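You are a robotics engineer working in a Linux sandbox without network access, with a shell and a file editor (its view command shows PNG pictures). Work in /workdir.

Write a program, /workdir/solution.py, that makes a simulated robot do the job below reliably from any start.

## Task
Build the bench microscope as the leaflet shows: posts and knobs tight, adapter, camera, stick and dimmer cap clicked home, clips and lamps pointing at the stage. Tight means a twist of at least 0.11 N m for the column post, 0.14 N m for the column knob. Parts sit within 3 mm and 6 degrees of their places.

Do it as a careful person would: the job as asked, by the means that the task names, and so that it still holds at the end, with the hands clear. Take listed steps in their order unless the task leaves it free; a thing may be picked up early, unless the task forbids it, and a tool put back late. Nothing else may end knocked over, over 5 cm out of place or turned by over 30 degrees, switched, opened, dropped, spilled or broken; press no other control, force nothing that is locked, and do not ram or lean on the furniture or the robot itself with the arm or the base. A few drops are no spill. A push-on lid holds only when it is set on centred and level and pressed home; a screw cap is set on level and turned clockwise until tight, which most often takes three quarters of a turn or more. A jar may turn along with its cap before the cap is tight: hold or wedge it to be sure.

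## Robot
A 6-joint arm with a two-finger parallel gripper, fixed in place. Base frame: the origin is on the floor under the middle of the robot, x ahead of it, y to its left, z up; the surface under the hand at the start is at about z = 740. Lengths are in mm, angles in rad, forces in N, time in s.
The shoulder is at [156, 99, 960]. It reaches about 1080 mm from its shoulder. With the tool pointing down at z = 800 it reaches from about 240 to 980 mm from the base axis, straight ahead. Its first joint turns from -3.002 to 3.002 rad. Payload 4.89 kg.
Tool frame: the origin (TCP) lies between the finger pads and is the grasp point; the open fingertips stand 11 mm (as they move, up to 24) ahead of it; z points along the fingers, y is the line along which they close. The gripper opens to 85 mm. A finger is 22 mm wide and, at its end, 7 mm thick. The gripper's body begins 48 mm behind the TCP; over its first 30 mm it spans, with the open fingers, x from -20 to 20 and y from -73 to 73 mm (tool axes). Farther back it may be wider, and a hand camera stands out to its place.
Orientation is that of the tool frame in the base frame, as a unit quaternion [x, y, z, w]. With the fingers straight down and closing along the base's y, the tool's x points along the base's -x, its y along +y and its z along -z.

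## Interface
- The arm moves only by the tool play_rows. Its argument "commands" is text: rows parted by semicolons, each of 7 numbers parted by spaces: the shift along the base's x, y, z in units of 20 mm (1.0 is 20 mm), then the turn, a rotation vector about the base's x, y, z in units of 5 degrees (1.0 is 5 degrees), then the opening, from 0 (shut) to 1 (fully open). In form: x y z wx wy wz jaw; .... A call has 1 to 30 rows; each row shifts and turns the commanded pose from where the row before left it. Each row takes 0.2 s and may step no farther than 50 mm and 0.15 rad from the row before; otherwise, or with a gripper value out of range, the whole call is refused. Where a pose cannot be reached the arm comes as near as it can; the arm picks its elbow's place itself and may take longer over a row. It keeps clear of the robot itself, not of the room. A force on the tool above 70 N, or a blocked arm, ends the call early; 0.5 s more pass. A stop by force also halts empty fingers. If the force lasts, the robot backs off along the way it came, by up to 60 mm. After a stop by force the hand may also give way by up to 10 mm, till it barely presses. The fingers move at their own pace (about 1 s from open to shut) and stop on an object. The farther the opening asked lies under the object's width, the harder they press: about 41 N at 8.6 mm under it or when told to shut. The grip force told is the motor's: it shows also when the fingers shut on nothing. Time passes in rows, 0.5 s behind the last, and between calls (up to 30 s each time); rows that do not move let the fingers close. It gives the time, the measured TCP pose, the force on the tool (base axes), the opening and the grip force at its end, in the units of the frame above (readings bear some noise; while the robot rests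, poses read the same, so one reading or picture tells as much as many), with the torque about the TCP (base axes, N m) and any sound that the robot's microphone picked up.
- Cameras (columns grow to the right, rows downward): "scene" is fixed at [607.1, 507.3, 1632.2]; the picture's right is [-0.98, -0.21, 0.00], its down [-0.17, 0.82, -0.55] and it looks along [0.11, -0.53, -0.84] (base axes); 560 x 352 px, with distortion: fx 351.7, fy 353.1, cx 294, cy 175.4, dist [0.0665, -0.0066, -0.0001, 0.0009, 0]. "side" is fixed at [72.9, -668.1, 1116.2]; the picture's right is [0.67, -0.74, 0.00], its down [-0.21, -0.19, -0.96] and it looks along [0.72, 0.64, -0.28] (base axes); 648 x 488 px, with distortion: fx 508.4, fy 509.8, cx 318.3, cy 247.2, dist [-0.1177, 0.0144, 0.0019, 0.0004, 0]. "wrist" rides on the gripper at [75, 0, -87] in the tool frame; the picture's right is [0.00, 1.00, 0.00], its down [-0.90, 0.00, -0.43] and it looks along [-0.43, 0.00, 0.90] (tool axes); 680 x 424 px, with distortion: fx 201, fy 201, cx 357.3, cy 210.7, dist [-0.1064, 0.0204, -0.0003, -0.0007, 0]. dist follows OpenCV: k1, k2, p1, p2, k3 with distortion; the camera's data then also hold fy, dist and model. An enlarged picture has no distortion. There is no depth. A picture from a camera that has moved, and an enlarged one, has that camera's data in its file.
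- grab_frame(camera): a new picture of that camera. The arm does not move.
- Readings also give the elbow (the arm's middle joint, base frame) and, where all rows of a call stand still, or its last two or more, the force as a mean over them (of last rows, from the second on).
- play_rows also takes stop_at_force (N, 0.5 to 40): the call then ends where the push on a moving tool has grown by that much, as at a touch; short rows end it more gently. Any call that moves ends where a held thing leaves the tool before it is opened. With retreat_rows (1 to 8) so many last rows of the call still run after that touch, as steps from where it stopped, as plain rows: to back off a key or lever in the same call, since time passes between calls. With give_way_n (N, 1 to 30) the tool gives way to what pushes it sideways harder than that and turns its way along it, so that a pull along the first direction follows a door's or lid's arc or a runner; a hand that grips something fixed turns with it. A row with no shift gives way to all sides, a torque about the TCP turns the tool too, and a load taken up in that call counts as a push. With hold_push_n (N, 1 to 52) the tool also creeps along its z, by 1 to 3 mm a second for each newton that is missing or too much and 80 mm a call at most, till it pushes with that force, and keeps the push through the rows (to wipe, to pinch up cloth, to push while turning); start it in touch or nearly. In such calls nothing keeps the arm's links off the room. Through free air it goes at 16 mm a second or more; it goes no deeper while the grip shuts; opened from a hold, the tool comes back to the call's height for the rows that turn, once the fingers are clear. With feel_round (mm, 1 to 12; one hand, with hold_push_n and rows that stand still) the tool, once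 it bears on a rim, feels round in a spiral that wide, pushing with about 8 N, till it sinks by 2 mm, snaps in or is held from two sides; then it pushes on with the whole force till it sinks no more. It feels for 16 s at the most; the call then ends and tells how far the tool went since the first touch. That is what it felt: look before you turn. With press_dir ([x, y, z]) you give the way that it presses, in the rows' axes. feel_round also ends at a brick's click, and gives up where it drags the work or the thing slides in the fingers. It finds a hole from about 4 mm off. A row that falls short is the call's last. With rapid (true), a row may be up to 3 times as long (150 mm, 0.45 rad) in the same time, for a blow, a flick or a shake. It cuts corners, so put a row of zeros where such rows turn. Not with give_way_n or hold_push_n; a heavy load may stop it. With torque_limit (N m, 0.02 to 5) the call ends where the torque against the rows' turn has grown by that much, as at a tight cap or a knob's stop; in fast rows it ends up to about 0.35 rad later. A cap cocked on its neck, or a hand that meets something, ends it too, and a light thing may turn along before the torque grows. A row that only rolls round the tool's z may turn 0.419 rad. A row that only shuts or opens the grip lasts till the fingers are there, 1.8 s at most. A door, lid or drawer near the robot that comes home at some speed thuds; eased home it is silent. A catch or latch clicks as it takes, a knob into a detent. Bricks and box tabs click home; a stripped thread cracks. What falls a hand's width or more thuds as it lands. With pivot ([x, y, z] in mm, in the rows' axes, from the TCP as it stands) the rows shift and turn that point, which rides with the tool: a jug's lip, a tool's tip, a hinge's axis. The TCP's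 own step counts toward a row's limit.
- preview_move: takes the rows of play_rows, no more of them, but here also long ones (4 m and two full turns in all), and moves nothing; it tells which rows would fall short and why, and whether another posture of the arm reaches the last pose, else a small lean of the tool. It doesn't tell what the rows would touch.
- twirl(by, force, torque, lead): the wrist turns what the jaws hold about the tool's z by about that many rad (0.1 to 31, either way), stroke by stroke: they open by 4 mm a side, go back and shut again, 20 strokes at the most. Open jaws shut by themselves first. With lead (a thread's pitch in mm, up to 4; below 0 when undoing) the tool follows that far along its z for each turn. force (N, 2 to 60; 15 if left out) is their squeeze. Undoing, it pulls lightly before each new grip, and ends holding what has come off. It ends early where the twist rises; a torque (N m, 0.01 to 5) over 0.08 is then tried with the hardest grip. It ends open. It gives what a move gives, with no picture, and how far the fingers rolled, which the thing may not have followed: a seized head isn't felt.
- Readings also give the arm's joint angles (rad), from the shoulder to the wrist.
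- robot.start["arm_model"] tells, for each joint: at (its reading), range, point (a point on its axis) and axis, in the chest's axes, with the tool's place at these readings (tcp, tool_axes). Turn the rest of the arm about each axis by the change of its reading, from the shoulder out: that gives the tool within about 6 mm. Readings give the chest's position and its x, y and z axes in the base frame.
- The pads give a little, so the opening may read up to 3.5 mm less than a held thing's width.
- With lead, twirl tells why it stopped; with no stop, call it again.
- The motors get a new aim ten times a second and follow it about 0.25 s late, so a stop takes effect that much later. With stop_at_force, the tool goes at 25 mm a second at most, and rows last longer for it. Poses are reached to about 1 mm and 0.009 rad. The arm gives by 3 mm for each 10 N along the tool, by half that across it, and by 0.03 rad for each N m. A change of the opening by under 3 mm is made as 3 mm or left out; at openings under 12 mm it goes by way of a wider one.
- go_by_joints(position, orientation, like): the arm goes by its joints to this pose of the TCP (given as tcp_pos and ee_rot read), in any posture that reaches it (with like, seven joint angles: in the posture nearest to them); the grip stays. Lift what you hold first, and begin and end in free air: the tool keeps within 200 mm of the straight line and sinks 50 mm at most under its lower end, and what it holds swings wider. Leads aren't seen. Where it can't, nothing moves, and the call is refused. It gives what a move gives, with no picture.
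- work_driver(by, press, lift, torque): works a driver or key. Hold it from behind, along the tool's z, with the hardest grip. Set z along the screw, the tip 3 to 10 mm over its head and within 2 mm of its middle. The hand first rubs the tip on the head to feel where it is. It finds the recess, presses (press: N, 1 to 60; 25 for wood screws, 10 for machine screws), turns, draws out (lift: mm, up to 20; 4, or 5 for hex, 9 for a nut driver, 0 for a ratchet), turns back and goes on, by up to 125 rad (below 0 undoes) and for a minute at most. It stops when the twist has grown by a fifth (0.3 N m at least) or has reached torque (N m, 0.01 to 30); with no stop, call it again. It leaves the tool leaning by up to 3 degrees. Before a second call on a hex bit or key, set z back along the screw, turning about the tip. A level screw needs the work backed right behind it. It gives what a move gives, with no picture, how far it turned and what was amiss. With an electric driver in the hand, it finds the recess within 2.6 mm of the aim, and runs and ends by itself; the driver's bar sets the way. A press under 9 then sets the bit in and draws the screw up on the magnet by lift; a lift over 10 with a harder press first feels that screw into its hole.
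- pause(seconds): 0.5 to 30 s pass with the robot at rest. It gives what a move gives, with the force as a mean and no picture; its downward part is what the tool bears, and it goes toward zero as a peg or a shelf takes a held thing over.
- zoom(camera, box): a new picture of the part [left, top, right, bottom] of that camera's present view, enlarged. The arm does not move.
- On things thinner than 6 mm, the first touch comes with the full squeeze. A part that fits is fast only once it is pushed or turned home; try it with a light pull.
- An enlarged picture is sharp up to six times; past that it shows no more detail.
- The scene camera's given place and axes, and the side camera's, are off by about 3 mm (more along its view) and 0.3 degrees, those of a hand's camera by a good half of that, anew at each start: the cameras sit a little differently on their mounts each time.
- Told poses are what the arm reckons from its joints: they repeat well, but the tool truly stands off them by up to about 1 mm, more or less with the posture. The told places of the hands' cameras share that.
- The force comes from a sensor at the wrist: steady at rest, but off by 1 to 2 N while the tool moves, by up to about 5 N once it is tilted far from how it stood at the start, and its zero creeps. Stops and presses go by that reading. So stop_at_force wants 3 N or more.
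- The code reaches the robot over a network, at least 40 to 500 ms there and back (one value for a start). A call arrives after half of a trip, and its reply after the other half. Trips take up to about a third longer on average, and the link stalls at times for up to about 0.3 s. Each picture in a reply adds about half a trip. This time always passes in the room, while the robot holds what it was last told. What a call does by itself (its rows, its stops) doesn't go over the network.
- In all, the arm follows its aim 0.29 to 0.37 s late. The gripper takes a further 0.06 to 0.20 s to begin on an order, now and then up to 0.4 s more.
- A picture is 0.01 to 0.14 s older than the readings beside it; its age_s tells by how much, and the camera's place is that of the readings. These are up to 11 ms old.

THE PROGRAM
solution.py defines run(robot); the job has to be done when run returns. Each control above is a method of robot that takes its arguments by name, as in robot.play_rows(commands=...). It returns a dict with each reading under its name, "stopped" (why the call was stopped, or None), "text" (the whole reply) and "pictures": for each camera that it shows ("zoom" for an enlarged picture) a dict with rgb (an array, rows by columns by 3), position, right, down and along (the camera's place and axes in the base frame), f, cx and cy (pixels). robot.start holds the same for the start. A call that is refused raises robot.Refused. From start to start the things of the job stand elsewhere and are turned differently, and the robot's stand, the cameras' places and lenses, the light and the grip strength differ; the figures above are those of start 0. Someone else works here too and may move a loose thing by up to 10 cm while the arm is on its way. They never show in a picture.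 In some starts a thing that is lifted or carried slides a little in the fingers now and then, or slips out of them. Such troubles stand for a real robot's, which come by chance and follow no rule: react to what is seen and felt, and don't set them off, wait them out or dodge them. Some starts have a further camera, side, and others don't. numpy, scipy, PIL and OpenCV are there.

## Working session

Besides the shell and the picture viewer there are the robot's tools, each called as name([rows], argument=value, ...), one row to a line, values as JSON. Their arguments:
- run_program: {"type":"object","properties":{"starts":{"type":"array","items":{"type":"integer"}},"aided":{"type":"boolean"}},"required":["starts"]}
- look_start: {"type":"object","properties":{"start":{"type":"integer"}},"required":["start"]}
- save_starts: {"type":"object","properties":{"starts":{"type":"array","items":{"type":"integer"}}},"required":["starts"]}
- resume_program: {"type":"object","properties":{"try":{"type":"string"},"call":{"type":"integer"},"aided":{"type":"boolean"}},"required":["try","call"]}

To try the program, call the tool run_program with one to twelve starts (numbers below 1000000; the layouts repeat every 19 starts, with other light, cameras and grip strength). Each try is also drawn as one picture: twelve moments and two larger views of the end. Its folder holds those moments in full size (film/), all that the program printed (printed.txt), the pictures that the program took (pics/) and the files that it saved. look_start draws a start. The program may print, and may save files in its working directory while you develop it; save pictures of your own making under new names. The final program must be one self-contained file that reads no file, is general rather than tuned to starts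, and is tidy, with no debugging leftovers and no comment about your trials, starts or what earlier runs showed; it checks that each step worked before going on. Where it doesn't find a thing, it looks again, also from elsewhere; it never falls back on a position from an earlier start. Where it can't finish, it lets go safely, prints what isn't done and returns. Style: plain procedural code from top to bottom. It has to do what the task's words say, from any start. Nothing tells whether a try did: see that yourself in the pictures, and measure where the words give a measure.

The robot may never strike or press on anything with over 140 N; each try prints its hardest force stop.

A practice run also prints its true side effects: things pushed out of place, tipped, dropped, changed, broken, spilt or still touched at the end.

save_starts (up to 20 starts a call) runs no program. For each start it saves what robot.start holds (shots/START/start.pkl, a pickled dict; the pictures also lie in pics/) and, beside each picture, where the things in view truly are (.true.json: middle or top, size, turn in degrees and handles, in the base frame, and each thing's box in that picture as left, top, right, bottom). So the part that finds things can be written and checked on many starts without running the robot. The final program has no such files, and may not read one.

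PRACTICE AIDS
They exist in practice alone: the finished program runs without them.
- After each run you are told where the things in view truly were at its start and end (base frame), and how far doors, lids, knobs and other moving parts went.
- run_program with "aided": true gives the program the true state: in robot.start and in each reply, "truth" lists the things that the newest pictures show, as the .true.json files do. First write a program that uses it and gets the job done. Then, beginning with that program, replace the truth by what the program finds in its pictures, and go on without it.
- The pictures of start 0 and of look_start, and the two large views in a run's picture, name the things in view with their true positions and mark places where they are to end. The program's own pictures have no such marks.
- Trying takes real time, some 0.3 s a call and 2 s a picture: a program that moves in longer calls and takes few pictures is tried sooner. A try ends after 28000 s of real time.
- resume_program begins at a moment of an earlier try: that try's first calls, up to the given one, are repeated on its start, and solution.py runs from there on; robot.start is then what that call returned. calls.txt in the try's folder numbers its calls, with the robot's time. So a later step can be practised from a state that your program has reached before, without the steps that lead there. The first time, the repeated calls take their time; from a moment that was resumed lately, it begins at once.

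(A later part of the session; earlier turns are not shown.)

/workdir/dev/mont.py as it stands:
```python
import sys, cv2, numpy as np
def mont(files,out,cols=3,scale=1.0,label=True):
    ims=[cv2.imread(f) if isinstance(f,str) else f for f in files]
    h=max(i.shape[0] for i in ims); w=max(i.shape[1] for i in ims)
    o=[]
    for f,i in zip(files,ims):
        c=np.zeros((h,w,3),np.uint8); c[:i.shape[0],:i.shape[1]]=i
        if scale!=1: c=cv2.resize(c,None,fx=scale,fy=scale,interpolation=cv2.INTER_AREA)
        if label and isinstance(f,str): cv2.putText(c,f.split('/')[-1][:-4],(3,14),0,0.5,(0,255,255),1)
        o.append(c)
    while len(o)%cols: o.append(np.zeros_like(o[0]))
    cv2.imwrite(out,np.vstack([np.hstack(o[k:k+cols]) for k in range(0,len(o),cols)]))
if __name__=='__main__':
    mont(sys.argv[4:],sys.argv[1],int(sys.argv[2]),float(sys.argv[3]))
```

```bash
cd /workdir/dev; cat 70_work.py
```

```text
# ---------------------------------------------------------------- the leaflet

def leaflet(kinds):
    """The steps in order. Each part goes at a place on another, which it first meets at the height of the mouth."""
    steps = []

    def add(name, on, at, mouth, yaw=0, twist=0, clicks=False, swivels=False, sag=0):
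        steps.append(Record(kind=kinds[name], on=kinds[on], at=at, mouth=mouth, yaw=yaw, twist=twist, clicks=clicks,
                            swivels=swivels, sag=sag, part=None, fast=False, done=False))

    add('dimmer cap', 'base', SHAFT, 10, clicks=True)
    add('stage plate', 'base', STAGE, 2)
    for at in CLIP_HOLES:
        add('stage clip', 'base', at - 10 * Z, 10, heading(STAGE - at), swivels=True)
    for at in STUDS:
        add('column post', 'base', at, 12, twist=0.16)
    for at in STUDS:
        add('spacer tube', 'base', at, 93)
    for at in LAMP_HOLES:
        add('side lamp', 'base', at - 11 * Z, 11, heading(STAGE - at), swivels=True)
    add('lens arm', 'base', sum(STUDS) / 2 + 74 * Z, 19, sag=4)
    for at in STUDS:
        add('column knob', 'base', at + 94 * Z, 11, twist=0.2)
    add('ring light', 'lens arm', ARM_RING, 20)
    add('zoom lens', 'ring light', -13 * Z, 45)
    add('adapter', 'zoom lens', 77 * Z, 10, clicks=True)
    add('camera', 'adapter', 14.6 * Z, 7, clicks=True)
    add('monitor', 'lens arm', ARM_SLOT, 14)
    add('stick', 'camera', 35.2 * Z, 6.5, clicks=True)
    return steps


def support_of(job, step):
    return next(thing for thing in job.things if thing.kind is step.on)


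def goal_of(job, step):
    support = support_of(job, step)
    bearing = heading((support if support.kind.period else job.base).pose[:3, 0])
    return pose(apply(support.pose, step.at), turn(Z, bearing + step.yaw))


def misfit(job, step, place):
    """How far a pose is from the step's goal: sideways (beyond the support's play) and upward in mm, in tilt and in turn."""
    off = inverse(goal_of(job, step)) @ place
    if step.kind.reversible and off[2, 2] < 0:
        off = off @ pose(2 * step.kind.middle, turn(X, 180))
    yaw = wrapped(heading(off[:3, 0]), step.kind.period) if step.kind.period else 0
    aside = max(np.linalg.norm(off[:2, 3]) - 2 * (step.on is not job.base.kind), 0)
    return aside, off[2, 3], angle_between(off[:3, 2], Z), yaw


def engaged(job, step, place):
    """Whether a part at this pose has entered its place."""
    aside, up, tilt, yaw = misfit(job, step, place)
    return aside < 3 and -3 < up < max(step.mouth - 2, 1.5) and tilt < 9 + step.sag and (step.swivels or abs(yaw) < 9)


def at_home(job, step, place, slack):
    """Whether a part at this pose is in its place, within a share of what is allowed."""
    aside, up, tilt, yaw = misfit(job, step, place)
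    if step.twist or step.clicks:
        return step.fast and aside < 6 and abs(up) < 4.5 and tilt < 20
    return math.hypot(aside, up) < 3 * slack and abs(yaw) < 6 * slack and tilt < 4.5 + step.sag


# ---------------------------------------------------------------- handling parts

ATTEMPTS = 20


def pick(job, thing, plan):
    """Takes hold of a part, after a last look that it is still there."""
    hover(job, plan.place @ plan.grasp)
    view = picture_of(job, middle_of(thing), 1.2 * thing.kind.radius)
    seen = refine(job, thing.kind, plan.place, [view], others_than(job, thing), (2, 1.5, 1, 0.7), vec(0.8, 0.8, 0.2, 0.5, 0.5, 1))
    if seen.shown > 0.3 and seen.quality < 0.5 * thing.belief:
        job.stale = True
        raise Mishap(f'the {thing.kind.name} is no longer where it was')
    tool = seen.pose @ plan.grasp
    job.failures.append(tool)
    set_jaw(job, plan.opening)
    if not come_down(job, tool, 8) or lower(job, tool, (0, 2)) > 2:
        job.stale = True
        raise Mishap(f'something is in the way of the fingers at the {thing.kind.name}')
    error = apply(inverse(job.tool), tool[:3, 3]) * (1, 0, 1)
    set_jaw(job, 0)
    if not max(0.3, plan.hold.grip.width - 4) < job.width < plan.hold.grip.width + 2:
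        job.stale = True
        set_jaw(job, plan.opening)
        raise Mishap(f'the fingers did not close on the {thing.kind.name}')
    job.failures.pop()
    job.things.remove(thing)
    job.held, thing.grip, thing.pinch = thing, shifted(inverse(plan.grasp), error), plan.hold.grip
    thing.downs, thing.slid = [-job.tool[2, :3]], False


def between_pads(job, places):
    """Whether the pads would still bear on the held part if it were at these poses."""
    pinch = job.held.pinch
    touch = apply(inverse(job.tool) @ places, spread(pinch.touch if abs(job.width - pinch.width) < 4 else job.held.kind.points, 100))
    return pad_gap(touch[..., 0], touch[..., 2] - fingertip(job.width)).min(-1) < 0.5


def check_grip(job):
    """Looks how the part sits in the fingers, as it may have slid or swung; tells whether it has."""
    thing, axes = job.held, job.tool[:3, :3]
    kind, place, sway = thing.kind, job.tool @ thing.grip, job.step.swivels * vec(0, 0.4, 0, 1.2, 0.5, 1.2)
    view = picture_of(job, apply(place, kind.middle), kind.radius + 12)
    fit = refine(job, kind, place, [view], [], (1.5, 1.2, 0.8, 0.6), vec(0.4, 0.2, 0.4, 0.3, 1, 0.3) + sway, axes)
    slides = np.vstack([np.outer(np.arange(-6, 40, 1.5), unit(down * (1, 0, 1))) for down in thing.downs + [-axes[2]]])
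    swings = pose(12 * Z, turn(Y, np.arange(-30, 31, 2.5))) @ pose(-12 * Z)
    about = pose(thing.pinch.touch.mean(0))
    rolls = about @ pose(rotation=turn(thing.pinch.rolls, np.arange(-15, 16, 3) if job.step.swivels else [0])) @ inverse(about)
    trials = (job.tool @ swings[:, None, None] @ pose(slides)[:, None] @ thing.grip @ rolls).reshape(-1, 4, 4)
    trials = trials[between_pads(job, trials)]
    prepare(view, [])
    trials = distinct(kind, trials[np.argsort(-rate(job, kind, trials, [view], 1.2))[:60]], 2.5, 4)
    fits = [refine(job, kind, trial, [view], [], (2, 1.2, 0.8, 0.6), vec(1, 0.3, 1.5, 0.4, 3, 0.4) + sway, axes) for trial in trials]
    slipped = max(fits, key=lambda other: other.quality * min(other.shown / 0.3, 1) * between_pads(job, other.pose), default=fit)
    has_slipped = slipped.quality > 1.15 * fit.quality + 0.04 and between_pads(job, slipped.pose)
    thing.grip, thing.slid = inverse(job.tool) @ (slipped if has_slipped else fit).pose, thing.slid or has_slipped
    return thing.slid


def choose_place(job, plan, targets):
    """After a slip: points the plan at a target that the part can reach as it now sits; tells whether there is one."""
    thing, layers = job.held, room(job)
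    totals = targets.costs + awkwardness(job, targets.poses @ inverse(thing.grip))
    for t in np.argsort(totals)[:min(np.isfinite(totals).sum(), 60)]:
        leaving = fit_hand(job, layers, thing.kind, targets.poses[t], inverse(thing.grip), job.width + 1)
        if leaving:
            plan.target, plan.release = targets.poses[t], leaving[1]
            return True
    return False


def carry(job, plan, targets, height):
    """Lifts the held part and brings it to a height over its target, watching how it sits."""
    for _ in range(4):
        rise(job)
        if check_grip(job):
            if not choose_place(job, plan, choice_of([plan.target, *targets.poses], np.r_[-1, targets.costs])):
                raise Mishap(f'the {job.held.kind.name} has slid too far in the fingers')
            job.held.slid = False
        hover(job, plan.target @ inverse(job.held.grip))
        free = come_down(job, plan.target @ inverse(job.held.grip), height)
        if not check_grip(job) and free:
            return
    job.failures.append(job.tool)
    job.stale = True
    raise Mishap(f'the {job.held.kind.name} cannot be brought to its place')


def sighted(job, step, target):
    """The target, corrected by a look at what the part goes on, taken as the arm now stands."""
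    support, held = support_of(job, step), Record(kind=job.held.kind, pose=job.tool @ job.held.grip)
    view = picture_of(job, apply(support.pose, step.at) + min(step.mouth, 20) * Z, 70 if support.kind.radius > 60 else 35)
    seen = refine(job, support.kind, support.pose, [view], others_than(job, support) + [held], (2, 1.5, 1, 0.7),
                  vec(0.8, 0.8, 0.15, 0.05, 0.05, 0.1))
    if seen.edges < 0.25 and seen.shown > 0.15 and not job.failures:
        job.failures.append(job.tool)
        job.stale = True
        raise Mishap(f'the {support.kind.name} is no longer where it was')
    return seen.pose @ inverse(support.pose) @ target if seen.edges > 0.3 else target


def push(job, tool, force):
    """Presses down with a force and eases off again; returns how far the hand then is over a pose."""
    free = job.force[2]
    play(job, [job.aim] * 4, hold_push_n=force, press_dir=[0, 0, -1])
    left = job.tool[2, 3] - tool[2, 3]
    for _ in range(3):
        if job.force[2] > free + 3.5:
            play(job, [shifted(job.aim, 0.38 * (job.force[2] - free) * Z)])
            job.aim = job.tool
    return left


def peck(job, tool, rim, entered):
    """Lifts the held part off the rim and sets it down again at places round about, until it goes in deep enough."""
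    near, far = turn(Z, [0, 180, 60, 240, 120, 300]) @ (1.4 * X), turn(Z, np.arange(15, 1815, 150)) @ (2.7 * X)
    for aside in [*near, *far]:
        job.aim, over = job.tool, shifted(tool, aside + (rim + 2.5) * Z)
        down = line(over, shifted(tool, aside + min(entered - 1, rim - 4) * Z), 0.9)
        play(job, [shifted(job.aim, (over - job.aim)[2, 3] * Z), over, over, *down], stop_at_force=7)
        if job.tool[2, 3] - tool[2, 3] < min(entered + 1, rim - 1.5):
            return True
    return False


def sink(job, step, tool):
    """Lets the held part down into its place, with a push where it stops short; tells whether it is safe to let go."""
    enough = 4.5 if step.twist else -3 if step.clicks else 1.2
    entered = max(step.mouth - 5, 0.68 * step.mouth)
    job.clicked = False
    left = lower(job, tool, (max(step.mouth - 5, 4), 1.2), (4, 3), (-1, 1))
    if left > enough:
        left = push(job, tool, 9)
    if entered < left < step.mouth + 4 and peck(job, tool, left, entered):
        left = lower(job, tool, (4, 2), (-1, 1))
    for force in (20, 28) if step.clicks else (18,):
        if enough < left < entered + 1 and not job.clicked:
            left = push(job, tool, force)
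    step.fast = step.clicks and job.clicked
    safe = entered if step.clicks else max((0.55 if step.twist else 0.45) * step.mouth, 1.4)
    return step.fast or -4 < left < safe and np.linalg.norm(job.tool[:2, 3] - tool[:2, 3]) < 4.5


def screw_home(job, step):
    """Turns the held part until it is tight; tells whether it is."""
    for _ in range(3):
        reply = job.robot.twirl(by=30, torque=step.twist, lead=1)
        note(job, reply)
        job.aim, job.jaw = job.tool, job.width
        if reply['stopped']:
            return 'torque asked for' in reply['text']
    return False


def press_home(job, step, thing):
    """Presses on a push-fit part that is in its place with the shut fingertips, until it clicks."""
    top = vec(*middle_of(thing)[:2], apply(thing.pose, thing.kind.corners)[:, 2].max())
    tools = pose(top + fingertip(0) * Z, turn(Z, np.arange(-90, 91, 30)) @ DOWN)
    tool = tools[np.argmin(awkwardness(job, tools) + crowding(job, room(job, thing), apply(tools, hand_points(0))))]
    hover(job, tool, 0)
    set_jaw(job, 0)
    if not come_down(job, tool, 5) or abs(lower(job, tool, (-4, 1.2))) > 3:
        raise Mishap(f'the fingertips do not find the top of the {thing.kind.name}')
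    job.clicked = False
    for force in (32, 42, 52):
        if not job.clicked:
            push(job, tool, force)
    step.fast = job.clicked or job.tool[2, 3] - tool[2, 3] + misfit(job, step, thing.pose)[1] < 1
    rise(job)


def release(job, place, opening):
    """Opens the fingers, notes where the part was left and draws back."""
    thing, job.held = job.held, None
    thing.pose = place
    job.things.append(thing)
    if job.jaw < opening:
        set_jaw(job, opening)
    go(job, line(job.aim, shifted(job.aim, 12 * Z), 6))
    rise(job)


def finish(job, step, plan):
    """Lets go of a part that has entered its place; one that screws on is first made tight, if it is held from above."""
    place, grip = job.tool @ job.held.grip, job.held.grip
    if step.twist and angle_between(grip[:3, 2], -Z) < 3 and np.linalg.norm(grip[:2, 3]) < 1.5:
        step.fast = screw_home(job, step)
    release(job, pose(plan.target[:3, 3], place[:3, :3]), plan.release)


def install(job, step, plan):
    """Sets the held part, which hovers over its place, into it; where it does not enter, looks at it anew."""
    for _ in range(3):
        tool = sighted(job, step, plan.target) @ inverse(job.held.grip)
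        steer(job, tool, step.mouth + 10, step.mouth + 3)
        if sink(job, step, tool):
            return finish(job, step, plan)
        carry(job, plan, goal_poses(job, step), step.mouth + 18)
    job.failures.append(tool)
    raise Mishap(f'the {step.kind.name} does not go in')


def set_down(job, plan):
    lower(job, plan.target @ inverse(job.held.grip), (6, 4.5), (-4, 1.2))
    release(job, job.tool @ job.held.grip, plan.release)


def move(job, step, thing):
    """Takes a loose part into its place or, if no one grasp does that well, to where it is better to take."""
    targets = goal_poses(job, step)
    plan = direct = plan_move(job, thing, choice_of(levelled(thing.kind, thing.pose)), targets, step)
    if direct is None or direct.cost > FAIR_GRASP + 2:
        detour = plan_detour(job, step, thing)
        if direct is None or detour and max(detour.cost, detour.onward) < direct.cost - 2:
            plan, targets = detour, spun(thing.kind, waiting_poses(job, thing, 2))
    if plan is None:
        job.failures.append(thing.pose)
        raise Mishap(f'there is no room to take the {thing.kind.name}')
    pick(job, thing, plan)
    carry(job, plan, targets, step.mouth * (plan is direct) + 18)
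    install(job, step, plan) if plan is direct else set_down(job, plan)


def adjust(job, step, thing):
    """Takes a part that has entered its place from above, sets it straight, turns it right and brings it home."""
    place, waist = levelled(thing.kind, thing.pose), step.mouth / 2 * Z
    yaw, straighten = misfit(job, step, place)[3] * step.swivels, rotation_onto(place[:3, 2], Z)
    target = nudged(place, 0, turn(Z, -yaw) @ straighten, waist)
    target[2, 3] = goal_of(job, step)[2, 3]
    plan = plan_move(job, thing, choice_of(place), choice_of(target), step, upright_only=True)
    if plan is None:
        raise Mishap(f'there is no room to take the {thing.kind.name} from above')
    pick(job, thing, plan)
    if abs(joints_for(job.arm, job.aim)[0][5] + math.radians(yaw)) > job.arm.ranges[5, 1]:
        yaw -= math.copysign(360, yaw)
    pivot, straight = pose(apply(job.aim @ thing.grip, waist)), line(np.eye(4), pose(0.5 * Z, straighten), 1, 0.04)
    turns = pose(rotation=turn(Z, np.linspace(0, -yaw, math.ceil(abs(yaw) / 6) + 1))) @ straight[-1]
    go(job, pivot @ np.vstack([straight, turns]) @ inverse(pivot) @ job.aim)
    sink(job, step, target @ inverse(thing.grip))
    finish(job, step, plan)


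def let_go(job):
    """After a mishap: sets down what is still held and gets clear."""
    try:
        if job.held:
            rise(job)
            check_grip(job)
            plan = Record(release=min(job.width + 10, 85))
            if not choose_place(job, plan, spun(job.held.kind, waiting_poses(job, job.held, 2))):
                place = job.tool @ job.held.grip
                lowest = apply(place, job.held.kind.corners)[:, 2].min()
                plan.target = shifted(place, free_spots(job, room(job), 1, job.held.kind.radius)[0, :3] - (*apply(place, job.held.kind.weight)[:2], lowest))
            hover(job, plan.target @ inverse(job.held.grip))
            come_down(job, plan.target @ inverse(job.held.grip), 18)
            set_down(job, plan)
    except Mishap:
        if job.held:
            job.held, job.stale = None, True
            lower(job, shifted(job.aim, -300 * Z), (0, 3))
            set_jaw(job, min(job.width + 10, 85))
    play(job, line(job.aim, raised(job, job.aim, job.aim[2, 3] + max(lift_needed(job, job.aim, round(job.jaw)), 5)), 10))


def complete(job, step):
    """Works at a step until the part is seen to be home; tells whether it is."""
    just_seen = [job.base, *[other.part for other in job.steps if other.done][-1:]]
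    job.step, job.failures, step.done, thing, slack, pressed = step, [], False, None, 0.65, False
    for _ in range(ATTEMPTS):
        try:
            if support_of(job, step) not in just_seen:
                just_seen.append(support_of(job, step))
                inspect(job, just_seen[-1], 2)
            thing = locate(job, step, thing)
            if thing is None:
                return False
            if at_home(job, step, thing.pose, slack):
                step.part, step.done = thing, True
                return True
            step.fast = False
            if not engaged(job, step, thing.pose) or step.mouth < 5 or pressed:
                move(job, step, thing)
                pressed = False
            elif step.clicks:
                press_home(job, step, thing)
                pressed = True
            else:
                slack = 0.9
                adjust(job, step, thing)
        except Mishap as trouble:
            print(f'{step.kind.name}: {trouble}; trying again')
            just_seen = [job.base]
            let_go(job)
    return False


def begin(robot):
    start, kinds = robot.start, catalogue()
    job = Record(robot=robot, arm=read_arm(start), lens=start['pictures']['wrist'], kinds=kinds, steps=leaflet(kinds), step=None,
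                 random=np.random.default_rng(0), mount_error=np.eye(4), table=TABLE_GUESS, slabs=[], things=[], views=[],
                 mirages=[], failures=[], holders=None, held=None, jaw=85, clicked=False, stale=False, room=None,
                 map_middle=vec(650, 0), floor=np.full((2 * MAP_HALF).astype(int), TABLE_GUESS + 130, np.float32))
    note(job, start)
    job.aim, job.mount = job.tool, inverse(job.tool) @ camera_pose(job.lens)
    return job


def run(robot):
    job = begin(robot)
    try:
        learn_bench(job)
        take_stock(job)
        # The monitor stands loosely in its slot, so it is looked at again when the stick has been pressed in.
        for step in job.steps + [job.steps[-2]]:
            if not complete(job, step) and step.kind.name not in ('stage clip', 'side lamp', 'dimmer cap', 'monitor'):
                break
    except (Mishap, robot.Refused) as trouble:
        print(f'Stopped: {trouble}')
    let_go(job)
    missing = [step.kind.name for step in job.steps if not step.done]
    print('Not done: ' + ', '.join(missing) if missing else 'The microscope is built.')
```

```bash
cd /workdir/dev; cat t4.py; cat lib.py; cat tail.py; cat build.sh; cat t5.py
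```

```text
from t5 import *
def rel(job,T): return '(%.0f %.0f %.0f t%.0f y%.0f)' % (*(T[:3,3]-job.base.pose[:3,3]), angle_between(T[:3, 2], Z), heading(T[:3, 0]))
def desc(job,r): return r and 'c%.1f w%d l%d o%d/%d t%.0f/%.0f'%(r.cost, r.hold.grip.width, r.hold.lean, r.opening, r.release, angle_between((r.place @ r.grasp)[:3, 2], -Z), angle_between((r.target @ r.grasp)[:3, 2], -Z))
V='-v' in sys.argv; C='-c' in sys.argv
def simulate(i,last=19):
    job=loaded(i); job.views=None
    if i not in RUNS:
        job.things=[job.base]+[g for g in job.gt if g.kind.grips and g.kind.name!='camera']+[t for t in job.things[1:] if not t.kind.grips or t.kind.name=='camera']; job.floor=ground(job,map_points(job,1)).astype(np.float32)
    t00=time.time(); out=[]; job.plans=[]
    for step in job.steps[:last]:
        job.step=step
        used=[s.part for s in job.steps if s.done]; c=[t for t in job.things if t.kind is step.kind and t not in used]
        if not c: out.append('no '+step.kind.name); continue
        thing=max(c,key=lambda t:getattr(t,'belief',0)); t0=time.time(); s=step.kind.name+' '+rel(job,thing.pose); odd=False; goal=goal_of(job,step)
        for k in range(4):
            plan=direct=plan_move(job,thing,choice_of(levelled(thing.kind,thing.pose)),goal_poses(job,step),step)
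            if direct is None or direct.cost>FAIR_GRASP+2:
                odd=True; detour=plan_detour(job,step,thing); s+=' | [direct %s]'%(direct and '%.1f'%direct.cost)
                if direct is None or detour and max(detour.cost,detour.onward)<direct.cost-2: plan=detour
            if plan is None: s+=' NONE'; break
            thing.pose=plan.target; job.plans.append((step,plan))
            if plan is direct:
                s+=' | '+desc(job,plan); odd|=plan.cost>13
                if abs(misfit(job,step,plan.target)[3])>3 or (plan.hold.lean and (step.twist or step.clicks)):
                    yaw=misfit(job,step,plan.target)[3]*step.swivels
                    p2=plan_move(job,thing,choice_of(plan.target),choice_of(pose(plan.target[:3,3],turn(Z,-yaw)@plan.target[:3,:3])),step,True); s+=' | adjust %.0f '%yaw+str(desc(job,p2)); odd|=p2 is None
                break
            s+=' park '+desc(job,plan)+rel(job,plan.target)
        thing.pose=goal; step.part=thing; step.done=True
        if V or odd: out.append(s+' %.0fs'%(time.time()-t0))
    print('L%d %.0fs'%(i,time.time()-t00),*out,sep='\n   ',flush=True); return job
if __name__=='__main__':
    for i in map(int,[a for a in sys.argv[1:] if a[0]!='-']): simulate(i,4 if C else 19)
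import pickle,sys,time,glob,os
for _f in sorted(glob.glob('/workdir/dev/[0-9][0-9]_*.py')): exec(compile(open(_f).read(),_f,'exec'))
import mont; DBG=0
def show(T): return '%s tilt %.1f yaw %.1f'%(T[:3,3].round(1),angle_between(T[:3,2],Z),heading(T[:3,0]))
KINDS=catalogue()
def mkjob():
    return Record(kinds=KINDS,mount_error=np.eye(4),random=np.random.default_rng(0),things=[],slabs=[],mirages=[],failures=[],step=None,steps=[],room=None,held=None,holders=None,arm=read_arm(pickle.load(open('/workdir/shots/0/start.pkl','rb'))),colours=np.ones((len(STUFFS),32768),np.float32))
def lv(job,path):
    c=pickle.load(open(path,'rb')); job.tool=pose(c['tcp'],c['R']); job.width=c['w']; v=view_of(job,c); v.name=path; return v
def draw(v,things,centre=None,half=150,scale=2,gamma=0.7):
    im=cv2.resize(v.image[:,:,::-1],None,fx=scale,fy=scale,interpolation=cv2.INTER_CUBIC); im=(255*(im/255.)**gamma).astype(np.uint8)
    for t in things:
        uv=(project(v,apply(t.pose,outline(t.kind,apply(inverse(t.pose),v.pose[:3,3]),500)[:,:3]))[0]+0.5)*scale-0.5
        for a in uv:
            if abs(a).max()<5000: cv2.circle(im,(int(a[0]*16),int(a[1]*16)),9,(255,0,255),-1,cv2.LINE_AA,4)
    if centre is not None:
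        c=(project(v,centre)[0]*scale).clip(-500,3000).astype(int)
        im=cv2.copyMakeBorder(im,1000,3000,1000,3000,0)[c[1]+1000-half:c[1]+1000+half,c[0]+1000-half:c[0]+1000+half].copy()
    return im
NAMES={'small monitor':'monitor','mount adapter':'adapter'}
def layout(i,which='lr'):
    job=mkjob(); job.base,job.mount_error=pickle.load(open('/workdir/dev/cal.pkl','rb'))[i]
    job.truth=pickle.load(open(f'/workdir/data/{i}/truth.pkl','rb'))[1]
    job.views=[lv(job,f'/workdir/data/{i}/{c}{k}.pkl') for k in range(8) for c in which]
    P=grid(job.base[:3,3]+vec(15,0,-18),140,330,8); P=P[np.abs(P[:,1]-job.base[1,3])>100]; px=[]
    for v in job.views:
        uv=project(v,P[in_sight(v,P,[])])[0].astype(int); px.append(v.image[uv[:,1],uv[:,0]])
    job.mat=np.median(np.vstack(px),0); job.colours=colour_table(job.mat); job.base=Record(kind=KINDS['base'],pose=job.base); job.things=[job.base]; job.slabs=[Record(kind=KINDS['mat'],pose=job.base.pose@pose((15,0,-18))),job.base]; job.table=job.base.pose[2,3]-26; job.map_middle=job.base.pose[:2,3]
    return job
def versus(job,f):
    ts=[t for t in job.truth if NAMES.get(t['name'],t['name'])==f.kind.name]
    if not ts: return None
    c=apply(f.pose,f.kind.middle); t=min(ts,key=lambda t:np.linalg.norm(c-t['centre']))
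    tl=angle_between(f.pose[:3,2],Z)
    return np.linalg.norm(c-t['centre']),abs(tl-t['tilt']) if f.kind.name!='spacer tube' else min(abs(tl-t['tilt']),abs(180-tl-t['tilt']))
def gt(i): return [Record(kind=KINDS[n],pose=T) for n,T in pickle.load(open(f'/workdir/data/{i}/gt.pkl','rb'))]
def crops(job,t,n=4,half=110,scale=1.6,things=None):
    c=apply(t.pose,t.kind.middle); vs=[v for v in job.views if in_picture(v,project(v,c)[0],10)]
    vs=sorted(vs,key=lambda v:-project(v,c)[1])[:n]
    ims=[draw(v,things or [t],c,half,half/t.kind.radius/project(v,c)[1]*0.8) for v in vs]
    return ims+[np.zeros((2*half,2*half,3),np.uint8)]*(n-len(ims))
import rp
def runview(job,d,R,k):
    r=R[k][2]; p=dict(r['pictures']['zoom']); p['rgb']=cv2.imread(sorted(glob.glob(d+'/pics/*_zoom.png'),key=lambda f:int(f.split('/')[-1].split('_')[0]))[sum(x[0]=='zoom' for x in R[1:k])])[:,:,::-1].copy()
    j=k
    while R[j][0]=='zoom': j-=1
    r=R[j][2]; job.tool=pose(r['tcp_pos'],Rotation.from_quat(r['ee_rot']).as_matrix()); job.width=r['gripper_width']; v=view_of(job,p); v.k=k; return v
def fromrun(run,n=1):
    d,R=rp.load(run); job=mkjob(); s=pickle.load(open(f'{d}/stock{n}.pkl','rb')); job.mount_error=s['mount']; job.d,job.R=d,R
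    job.slabs=[Record(kind=KINDS['mat'],pose=s['slabs'][0]),Record(kind=KINDS['base'],pose=s['slabs'][1])]; job.base=job.slabs[1]
    job.table=job.base.pose[2,3]-26; job.map_middle=job.base.pose[:2,3]; job.floor=s['floor'].astype(np.float32); job.steps=leaflet(KINDS)
    job.zooms=[k for k in range(1,len(R)) if R[k][0]=='zoom']
    job.views=[runview(job,d,R,k) for k in job.zooms[s['pics']-s.get('views',24):s['pics']]]
    job.found=[Record(kind=KINDS[a],pose=T,belief=b) for a,T,b in s['things'][1:] if a in KINDS]; job.things=[job.base]
    around = apply(job.base.pose, grid(-BASE_OVER_MAT * Z, 130, 300, 8))
    pixels = [view.image[tuple(project(view, around[in_sight(view, around, job.things)])[0].astype(int).T[::-1])] for view in job.views]
    if pixels: job.mat=np.median(np.vstack(pixels), 0); job.colours = colour_table(job.mat)
    else: job.colours=pickle.load(open(sorted(glob.glob(d+'/state*.pkl'))[0],'rb'))['colours'].astype(np.float32)
    job.lens=R[0]['pictures']['wrist']; job.mount=inverse(pose(R[0]['tcp_pos'],Rotation.from_quat(R[0]['ee_rot']).as_matrix()))@camera_pose(job.lens); job.width=85
    job.kit=refine(job, job.kinds['cleaning kit'], shifted(job.slabs[0].pose,-8*Z), job.views, [], (8, 5, 3, 2), vec(8, 8, 0.01, 0.01, 0.01, 1)); job.kit.belief=1
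    job.rel=lambda T:'(%.1f %.1f %.1f t%.1f y%.0f)'%(*(T[:3,3]-job.base.pose[:3,3]),angle_between(T[:3,2],Z),heading(T[:3,0]))
    return job
def heightpic(job,h,things=()):
    im=cv2.applyColorMap(((h-job.table).clip(0,100)/100)**0.6*255*1.0 if 0 else (((h-job.table).clip(0,100)/100)**0.6*255).astype(np.uint8),cv2.COLORMAP_TURBO)
    for t in things: im.reshape(-1,3)[map_cells(job,apply(t.pose,t.kind.points))]=255
    return im[::-1,::-1].copy()
def atstep(run,k):
    """job as at the beginning of step k, with helper job.pic(n)"""
    d,R=rp.load(run); job=mkjob(); s=pickle.load(open('%s/state%02d.pkl'%(d,k),'rb')); job.d,job.R=d,R
    job.things=[Record(kind=KINDS[n],pose=T,belief=b) for n,T,b in s['things']]; job.base=job.things[0]
    job.slabs=[Record(kind=KINDS['mat'],pose=s['slabs'][0]),job.base]; job.mount_error=s['mount']; job.floor=s['floor'].astype(np.float32); job.colours=s['colours'].astype(np.float32)
    job.table=job.base.pose[2,3]-26; job.map_middle=job.base.pose[:2,3]; job.steps=leaflet(KINDS); job.step=job.steps[k]
    job.kit=next((t for t in job.things if t.kind.name=='cleaning kit'),None); job.holders=s.get('holders',np.zeros((0,3)))
    for st,p in zip(job.steps,s['parts']):
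        if p is not None: st.part,st.done,st.fast=job.things[p],True,True
    job.zooms=[j for j in range(1,len(R)) if R[j][0]=='zoom']; job.pic=lambda n: runview(job,d,R,job.zooms[n-1])
    job.lens=R[0]['pictures']['wrist']; job.mount=inverse(pose(R[0]['tcp_pos'],Rotation.from_quat(R[0]['ee_rot']).as_matrix()))@camera_pose(job.lens); job.width=85
    job.rel=lambda T:'(%.1f %.1f %.1f t%.1f y%.0f)'%(*(T[:3,3]-job.base.pose[:3,3]),angle_between(T[:3,2],Z),heading(T[:3,0]))
    return job


# ======== development harness ========
import os, pickle, time, traceback, resource, glob
_T0 = time.time()
_LOG = open('log.txt', 'w'); _S = Record(t=0, job=None, n=0, pics=0)
_print = print
def L(*a): _print('%4.0f c%d p%d' % (_S.t, _S.n, _S.pics), *a, file=_LOG, flush=True)
class _Abort(BaseException): pass
class _Skip(BaseException): pass
_LIM = dict(zip(('real', 'mishaps'), map(float, open('/workdir/dev/limits.txt').read().split())))
def print(*a):
    L('PRINT', *a); _print(*a); _S.mishaps = getattr(_S, 'mishaps', 0) + ('trying again' in str(a))
    if _S.mishaps > _LIM['mishaps']: _S.mishaps = 0; raise _Skip()
def rel(T):
    b = getattr(_S.job, 'base', None); p = T[:3, 3] - (b.pose[:3, 3] if b else 0)
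    return '(%.1f %.1f %.1f t%.0f y%.0f)' % (*p, angle_between(T[:3, 2], Z), heading(T[:3, 0]))
class _Proxy:
    def __init__(s, robot): s.robot = robot; s.start = robot.start; s.Refused = robot.Refused; s.f = open('replies.pkl', 'wb'); pickle.dump({k: v for k, v in robot.start.items()}, s.f)
    def __getattr__(s, name):
        def call(**kw):
            if _S.n > 1 and time.time() - _S.t0 > _LIM['real']: raise _Abort('out of real time')
            if _S.n == 1: _S.t0 = time.time()
            r = getattr(s.robot, name)(**kw); _S.t = r.get('t', _S.t); _S.n += 1; _S.pics += name == 'zoom'
            c = dict(r); c['pictures'] = {k: {a: b for a, b in v.items() if a != 'rgb'} for k, v in r.get('pictures', {}).items()}
            pickle.dump((name, kw, c), s.f); s.f.flush()
            if name != 'zoom' and (r['stopped'] or name == 'twirl' or 'hold_push_n' in kw or r.get('heard')):
                L('   ', name, {k: v for k, v in kw.items() if k not in ('commands', 'press_dir')}, (np.array(r['tcp_pos']) - _S.job.base.pose[:3, 3]).round(1) if hasattr(_S.job, 'base') else r['tcp_pos'], 'F', r['ft_force'], 'w', r['gripper_width'], (r['stopped'] or '')[:90].replace('the force on the tool changed by as much as was asked', 'TOUCH')[:60], [r[k] for k in ('heard', 'fingers rolled', 'the tool went since the first touch') if k in r])
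            return r
        return call
def _wrap(name, before=None, after=None):
    f = globals()[name]
    def g(*a, **k):
        x = before(*a, **k) if before else None; t = time.process_time()
        r = f(*a, **k)
        if after: after(r, x, time.process_time() - t, *a, **k)
        return r
    globals()[name] = g
def _save(job):
    _S.k = getattr(_S, 'k', 0) + 1
    pickle.dump(dict(things=[(t.kind.name, t.pose, getattr(t, 'belief', 0)) for t in job.things], slabs=[t.pose for t in job.slabs], mount=job.mount_error, floor=job.floor.astype(np.float16), pics=_S.pics, views=len(job.views)), open('stock%d.pkl' % _S.k, 'wb'))
_fits = []
_wrap('begin', after=lambda r, *a: setattr(_S, 'job', r))
_wrap('refine', after=lambda r, *a, **k: _fits.append(r) or _fits.__delitem__(slice(0, -8)))
_wrap('find_base', after=lambda r, x, c, job: L('base', r.pose[:3, 3].round(1), '%.2f' % r.belief))
_wrap('calibrate', after=lambda r, x, c, job, *a: L('cal', ['%.2f' % f.edges for f in _fits[-4:]], job.base.pose[:3, 3].round(1), job.mount_error[:3, 3].round(1)))
_wrap('take_stock', after=lambda r, x, c, job, *a: (_save(job), L('STOCK cpu %.0f' % c, ' '.join('%s:%.2f' % (t.kind.name.split()[-1], t.belief) for t in job.things[2:]), 'MISSING', [n for n, k in list(job.kinds.items())[3:] if sum(t.kind is k for t in job.things) < k.count])))
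def _state(job, step):
    k = job.steps.index(step)
    pickle.dump(dict(k=k, call=_S.n, things=[(t.kind.name, t.pose, getattr(t, 'belief', 0)) for t in job.things], slabs=[t.pose for t in job.slabs], mount=job.mount_error, floor=job.floor.astype(np.float16), colours=job.colours.astype(np.float16), holders=job.holders,
                     parts=[job.things.index(s.part) if s.done else None for s in job.steps]), open('state%02d.pkl' % k, 'wb'))
    L('== STEP', k, step.kind.name, 'cpu %.0f real %.0f mem %d' % (time.process_time(), time.time() - _T0, resource.getrusage(0).ru_maxrss / 1024))
_complete = complete
def complete(job, step):
    _state(job, step); _S.mishaps = 0
    try: return _complete(job, step)
    except _Skip: L('SKIPPED'); let_go(job); return False
_wrap('inspect', before=lambda job, t, *a: t.pose, after=lambda r, x, c, job, t, *a: L('inspect' if t.kind is job.step.kind else 'support', r, '%.2f' % t.belief, rel(t.pose), 'moved %.1f' % np.linalg.norm(middle_of(t) - apply(x, t.kind.middle)), 'misfit %.1f %.1f %.1f %.1f' % misfit(job, job.step, t.pose) if misfit(job, job.step, t.pose)[0] < 15 and t.kind is job.step.kind else ''))
_wrap('plan_move', after=lambda r, x, c, *a, **k: L('plan %.1fs' % c, r and 'cost %.1f w%d lean %d open %d/%d tilt %.0f/%.0f at %s to %s' % (r.cost, r.hold.grip.width, r.hold.lean, r.opening, r.release, angle_between((r.place @ r.grasp)[:3, 2], -Z), angle_between((r.target @ r.grasp)[:3, 2], -Z), r.grasp[:3, 3].round(1), rel(r.target))))
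_wrap('pick', after=lambda r, x, c, job, t, plan: L('picked w %.1f last look q%.2f s%.2f' % (job.width, _fits[-1].quality, _fits[-1].shown), (_fits[-1].pose - plan.place)[:3, 3].round(1), 'err', (t.grip - inverse(plan.grasp))[:3, 3].round(1)))
_wrap('check_grip', before=lambda job: job.held.grip, after=lambda r, x, c, job: L('grip', 'SLIP' if r else 'ok', 'w %.1f' % job.width, ' '.join('%.2f' % f.quality for f in _fits[-5:]), (apply(job.held.grip, job.held.kind.middle) - apply(x, job.held.kind.middle)).round(1), np.degrees(Rotation.from_matrix(job.held.grip[:3, :3] @ x[:3, :3].T).as_rotvec()).round(1)))
_wrap('sighted', after=lambda r, x, c, job, step, target: L('sighted e%.2f s%.2f' % (_fits[-1].edges, _fits[-1].shown), (r - target)[:3, 3].round(1)))
_wrap('sink', after=lambda r, x, c, job, step, tool: L('sink', r, 'off', (job.tool - tool)[:3, 3].round(1), 'F', job.force))
_wrap('press_home', after=lambda r, x, c, job, step, t: L('pressed', step.fast))
_run = run
def _resume(robot):
    d, k, last = open('/workdir/dev/resume.txt').read().split(); d = '/workdir/runs/' + d
    s = pickle.load(open('%s/state%02d.pkl' % (d, int(k)), 'rb')); now = robot.start
    robot.start = pickle.load(open(d + '/replies.pkl', 'rb')); robot.f.seek(0); robot.f.truncate(); pickle.dump(robot.start, robot.f); job = begin(robot); robot.start = now
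    job.things = [Record(kind=job.kinds[n], pose=T, belief=b) for n, T, b in s['things']]; job.base = job.things[0]
    job.slabs = [Record(kind=job.kinds['mat'], pose=s['slabs'][0]), job.base]; job.mount_error = s['mount']; job.floor = s['floor'].astype(np.float32); job.colours = s['colours'].astype(np.float32)
    job.table = job.base.pose[2, 3] - BASE_OVER_TABLE; job.map_middle = job.base.pose[:2, 3]; job.views = [0]; job.kit = job.things[1]; job.holders = s['holders']
    for step, p in zip(job.steps, s['parts']):
        if p is not None: step.part, step.done, step.fast = job.things[p], True, True
    note(job, robot.pause(seconds=0.5)); job.aim = job.tool; job.jaw = min(job.width, 85); _save(job)
    for step in job.steps[int(k):int(last) + 1]:
        if not complete(job, step): L('FAILED'); break
    let_go(job); print([step.kind.name for step in job.steps if not step.done])
def run(robot):
    try: (_resume if robot.start.get('t', 0) > 1 else _run)(_Proxy(robot))
    except _Abort as x: L('ABORT', x); _print('test cut short:', x)
    except Exception: L(traceback.format_exc()); _print(traceback.format_exc()[-600:])
    L('END cpu %.0f' % time.process_time())
#!/bin/bash
cd /workdir/dev; cat [0-9][0-9]_*.py > /workdir/solution.py
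[ "$1" = dev ] && cat tail.py >> /workdir/solution.py
[ -n "$2" ] && cat $2 >> /workdir/solution.py
python -m py_compile /workdir/solution.py && rm -rf /workdir/__pycache__; wc -l /workdir/solution.py
from lib import *
RUNS={0:'017_start0',1:'013_start1',2:'017_start2',3:'017_start3',4:'013_start4',5:'017_start5',6:'017_start6',7:'017_start7',8:'017_start8',9:'017_start9',10:'017_start10'}
for _i in range(11,19):
    for _d in sorted(glob.glob('/workdir/runs/018_start%d'%(_i+19))): RUNS[_i]=_d.split('/')[-1]
def compare(job,i):
    line=[]; old=pickle.load(open('/workdir/dev/cal.pkl','rb'))[i][0]; D=job.base.pose@inverse(old)
    for g in gt(i)[1:]:
        g.pose=D@g.pose
        c=[t for t in job.things if t.kind is g.kind]
        if not c: line.append(g.kind.name+' none'); continue
        t=min(c,key=lambda t:np.linalg.norm(middle_of(t)-middle_of(g))); d=np.linalg.norm(middle_of(t)-middle_of(g)); a=angle_between(t.pose[:3,2],g.pose[:3,2])
        if g.kind.reversible: a=min(a,180-a)
        if d>5 or a>20: line.append('%s %.0f %.0f b%.2f @%s'%(g.kind.name,d,a,t.belief,(middle_of(g)-job.base.pose[:3,3]).round()))
    return line
if __name__=='__main__':
  for i in map(int,sys.argv[1:]):
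    job=fromrun(RUNS[i]); t0=time.time(); take_stock(job); line=compare(job,i)
    print(i,'%.0fs'%(time.time()-t0),'min %.2f'%min(t.belief for t in job.things[1:] if t.kind.name!='stand'),len(job.things),'; '.join(line),flush=True)
    pickle.dump(([(t.kind.name,t.pose,getattr(t,'belief',1)) for t in job.things],job.floor.astype(np.float16),[t.pose for t in job.slabs]),open(f'/workdir/data/{i}/found2.pkl','wb'))
def loaded(i):
    if i not in RUNS:
        job=layout(i); f=pickle.load(open(f'/workdir/data/{i}/found.pkl','rb')); job.things=[job.base]+[Record(kind=KINDS[n],pose=T,belief=0.5) for n,T in f[0][1:]]; job.floor=f[1]; job.gt=gt(i)[1:]; job.steps=leaflet(KINDS); job.width=85; return job
    job=fromrun(RUNS[i]); f=pickle.load(open(f'/workdir/data/{i}/found2.pkl','rb'))
    job.things=[job.base]+[Record(kind=KINDS[n],pose=T,belief=b) for n,T,b in f[0][1:]]; job.floor=f[1].astype(np.float32)
    old=pickle.load(open('/workdir/dev/cal.pkl','rb'))[i][0]; D=job.base.pose@inverse(old); job.gt=gt(i)[1:]
    for g in job.gt: g.pose=D@g.pose
    return job
def spot(job,p,r=45,n=4,half=130,things=None):
    c=job.base.pose[:3,3]+p; vs=[v for v in job.views if in_picture(v,project(v,c)[0],10)]
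    vs=sorted(vs,key=lambda v:np.linalg.norm(project(v,c)[0]-v.centre))[:n]
    things=[t for t in (things or job.things[1:]) if np.linalg.norm(middle_of(t)-c)<r+60]
    ims=[draw(v,things,c,half,half/r/project(v,c)[1]) for v in vs]
    if ims: cv2.putText(ims[0],str(sum(in_picture(v,project(v,c)[0],10) for v in job.views)),(5,20),0,0.6,(0,255,255),2)
    return np.hstack(ims+[np.zeros((2*half,2*half,3),np.uint8)]*(n-len(ims)))
```

```bash
cd /workdir/dev; export OMP_NUM_THREADS=1 OPENBLAS_NUM_THREADS=1; (timeout 560 python t4.py 0 2 4 6 8 10 12 > /tmp/t4a.txt 2>&1 &  timeout 560 python t4.py 1 3 5 7 9 11 13 > /tmp/t4b.txt 2>&1; wait); cat /tmp/t4a.txt /tmp/t4b.txt | cut -c1-230
```

```text
L0 77s
   stage clip (-75 301 -10 t94 y100) | [direct None] park c7.5 w13 l262 o23/23 t5/8(-71 -145 -12 t90 y44) | c12.9 w13 l322 o23/23 t53/38 7s
   side lamp (120 -365 -16 t92 y-82) | [direct None] park c9.9 w72 l75 o82/82 t10/15(-5 -249 -9 t90 y-120) | c12.7 w18 l60 o28/54 t30/60 | adjust 75 c7.0 w18 l0 o28/28 t0/0 11s
   zoom lens (181 -340 -12 t83 y-22) | [direct None] park c4.7 w32 l105 o42/42 t22/22(84 170 -2 t83 y-0) | c4.3 w42 l45 o52/52 t38/45 12s
L2 50s
L4 61s
   stage clip (-61 311 -11 t90 y127) | [direct None] park c9.0 w31 l270 o41/41 t5/4(-67 -245 -12 t90 y44) | c10.3 w13 l330 o23/23 t60/30 1s
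   stage clip (-128 276 -7 t115 y71) | [direct None] park c9.5 w6 l277 o16/16 t32/8(-43 -225 -12 t90 y-144) | c10.3 w13 l330 o23/23 t60/30 1s
L6 54s
   stage clip (-34 366 -19 t90 y-90) | [direct None] park c7.4 w31 l247 o41/41 t4/27(-70 -200 -12 t90 y-76) | c10.8 w13 l330 o23/23 t60/30 1s
   stage clip (-18 269 -11 t91 y-130) | [direct 18.5] park c8.3 w13 l270 o23/23 t5/4(-91 -173 -12 t90 y44) | c13.3 w13 l322 o23/23 t53/38 5s
L8 54s
   stage clip (-138 335 -11 t107 y-34) | [direct None] park c11.0 w31 l285 o41/41 t42/11(-15 -159 -12 t90 y144) | c13.3 w13 l322 o23/23 t53/38 4s
L10 73s
   stage clip (-75 311 -6 t103 y127) | [direct None] park c12.1 w0 l97 o11/11 t17/12(-1 255 -12 t90 y-56) | c13.4 w13 l330 o23/23 t60/30 | adjust 165 c4.1 w13 l0 o23/23 t0/0 6s
   side lamp (150 -339 -7 t99 y-130) | [direct None] park c10.6 w18 l240 o28/28 t25/33(-32 208 -9 t90 y-40) | c13.0 w18 l330 o28/54 t60/30 10s
L12 61s
   stage clip (-98 209 -10 t93 y142) | [direct None] park c8.6 w10 l277 o20/20 t11/8(-74 -206 -12 t90 y24) | c11.3 w13 l330 o23/23 t60/30 3s
L1 68s
   stage clip (-135 336 -10 t110 y-41) | [direct None] park c10.4 w10 l90 o20/20 t25/4(-54 -200 -12 t90 y4) | c11.4 w13 l322 o23/23 t53/38 2s
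   stage clip (-86 200 -9 t96 y107) | [direct None] park c9.3 w31 l292 o41/41 t20/18(-58 -206 -12 t90 y24) | c13.3 w13 l322 o23/23 t53/38 3s
L3 63s
   stage clip (-130 255 -9 t96 y162) | [direct None] park c9.7 w31 l277 o41/41 t7/3(-26 -226 -12 t90 y24) | c13.0 w13 l322 o23/23 t53/38 6s
L5 56s
   stage clip (-153 231 -11 t91 y78) | c15.1 w13 l322 o23/23 t54/38 | adjust 135 c4.3 w13 l0 o23/23 t0/0 0s
L7 67s
   stage clip (-144 271 -11 t91 y66) | [direct None] park c8.2 w6 l270 o16/16 t3/4(-57 -169 -12 t90 y-36) | c10.4 w13 l330 o23/23 t60/30 2s
   stage clip (7 306 -11 t92 y-153) | [direct None] park c6.3 w31 l277 o41/41 t3/3(-63 -257 -12 t90 y44) | c12.9 w13 l322 o23/23 t53/38 6s
   column knob (31 354 -17 t72 y39) | [direct 20.2] park c4.5 w28 l270 o38/38 t18/18(-21 242 -8 t72 y-160) | c7.8 w28 l330 o38/38 t42/30 | adjust 0 c5.2 w28 l0 o38/38 t0/0 15s
L9 62s
   column knob (-6 361 -17 t72 y104) | [direct None] park c5.3 w28 l270 o38/38 t18/18(27 166 -8 t72 y180) | c7.8 w28 l330 o38/38 t42/30 | adjust 0 c5.2 w28 l0 o38/38 t0/0 14s
L11 65s
   stage clip (-86 345 -14 t100 y28) | [direct None] park c8.9 w13 l255 o23/23 t9/16(125 63 -12 t90 y-144) | c10.5 w13 l330 o23/23 t60/30 1s
   stage clip (-73 216 -12 t89 y166) | [direct None] park c6.9 w31 l270 o41/41 t3/4(-60 -207 -12 t90 y-16) | c13.3 w13 l322 o23/23 t53/38 5s
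L13 88s
   stage clip (-68 368 5 t179 y-62) | [direct None] park c12.2 w6 l150 o16/16 t31/60(18 -250 -12 t90 y-156) | [direct 17.7] park c6.2 w31 l277 o41/41 t3/3(-23 -241 -12 t90 y44) | c10.4 w13 l330 o23/23 t60/30 9s
   column knob (-27 401 -3 t179 y-172) | [direct None] park c11.4 w20 l150 o30/30 t31/60(28 -222 -4 t90 y-170) | c11.8 w28 l60 o38/38 t33/60 | adjust 0 c5.2 w28 l0 o38/38 t0/0 30s
```

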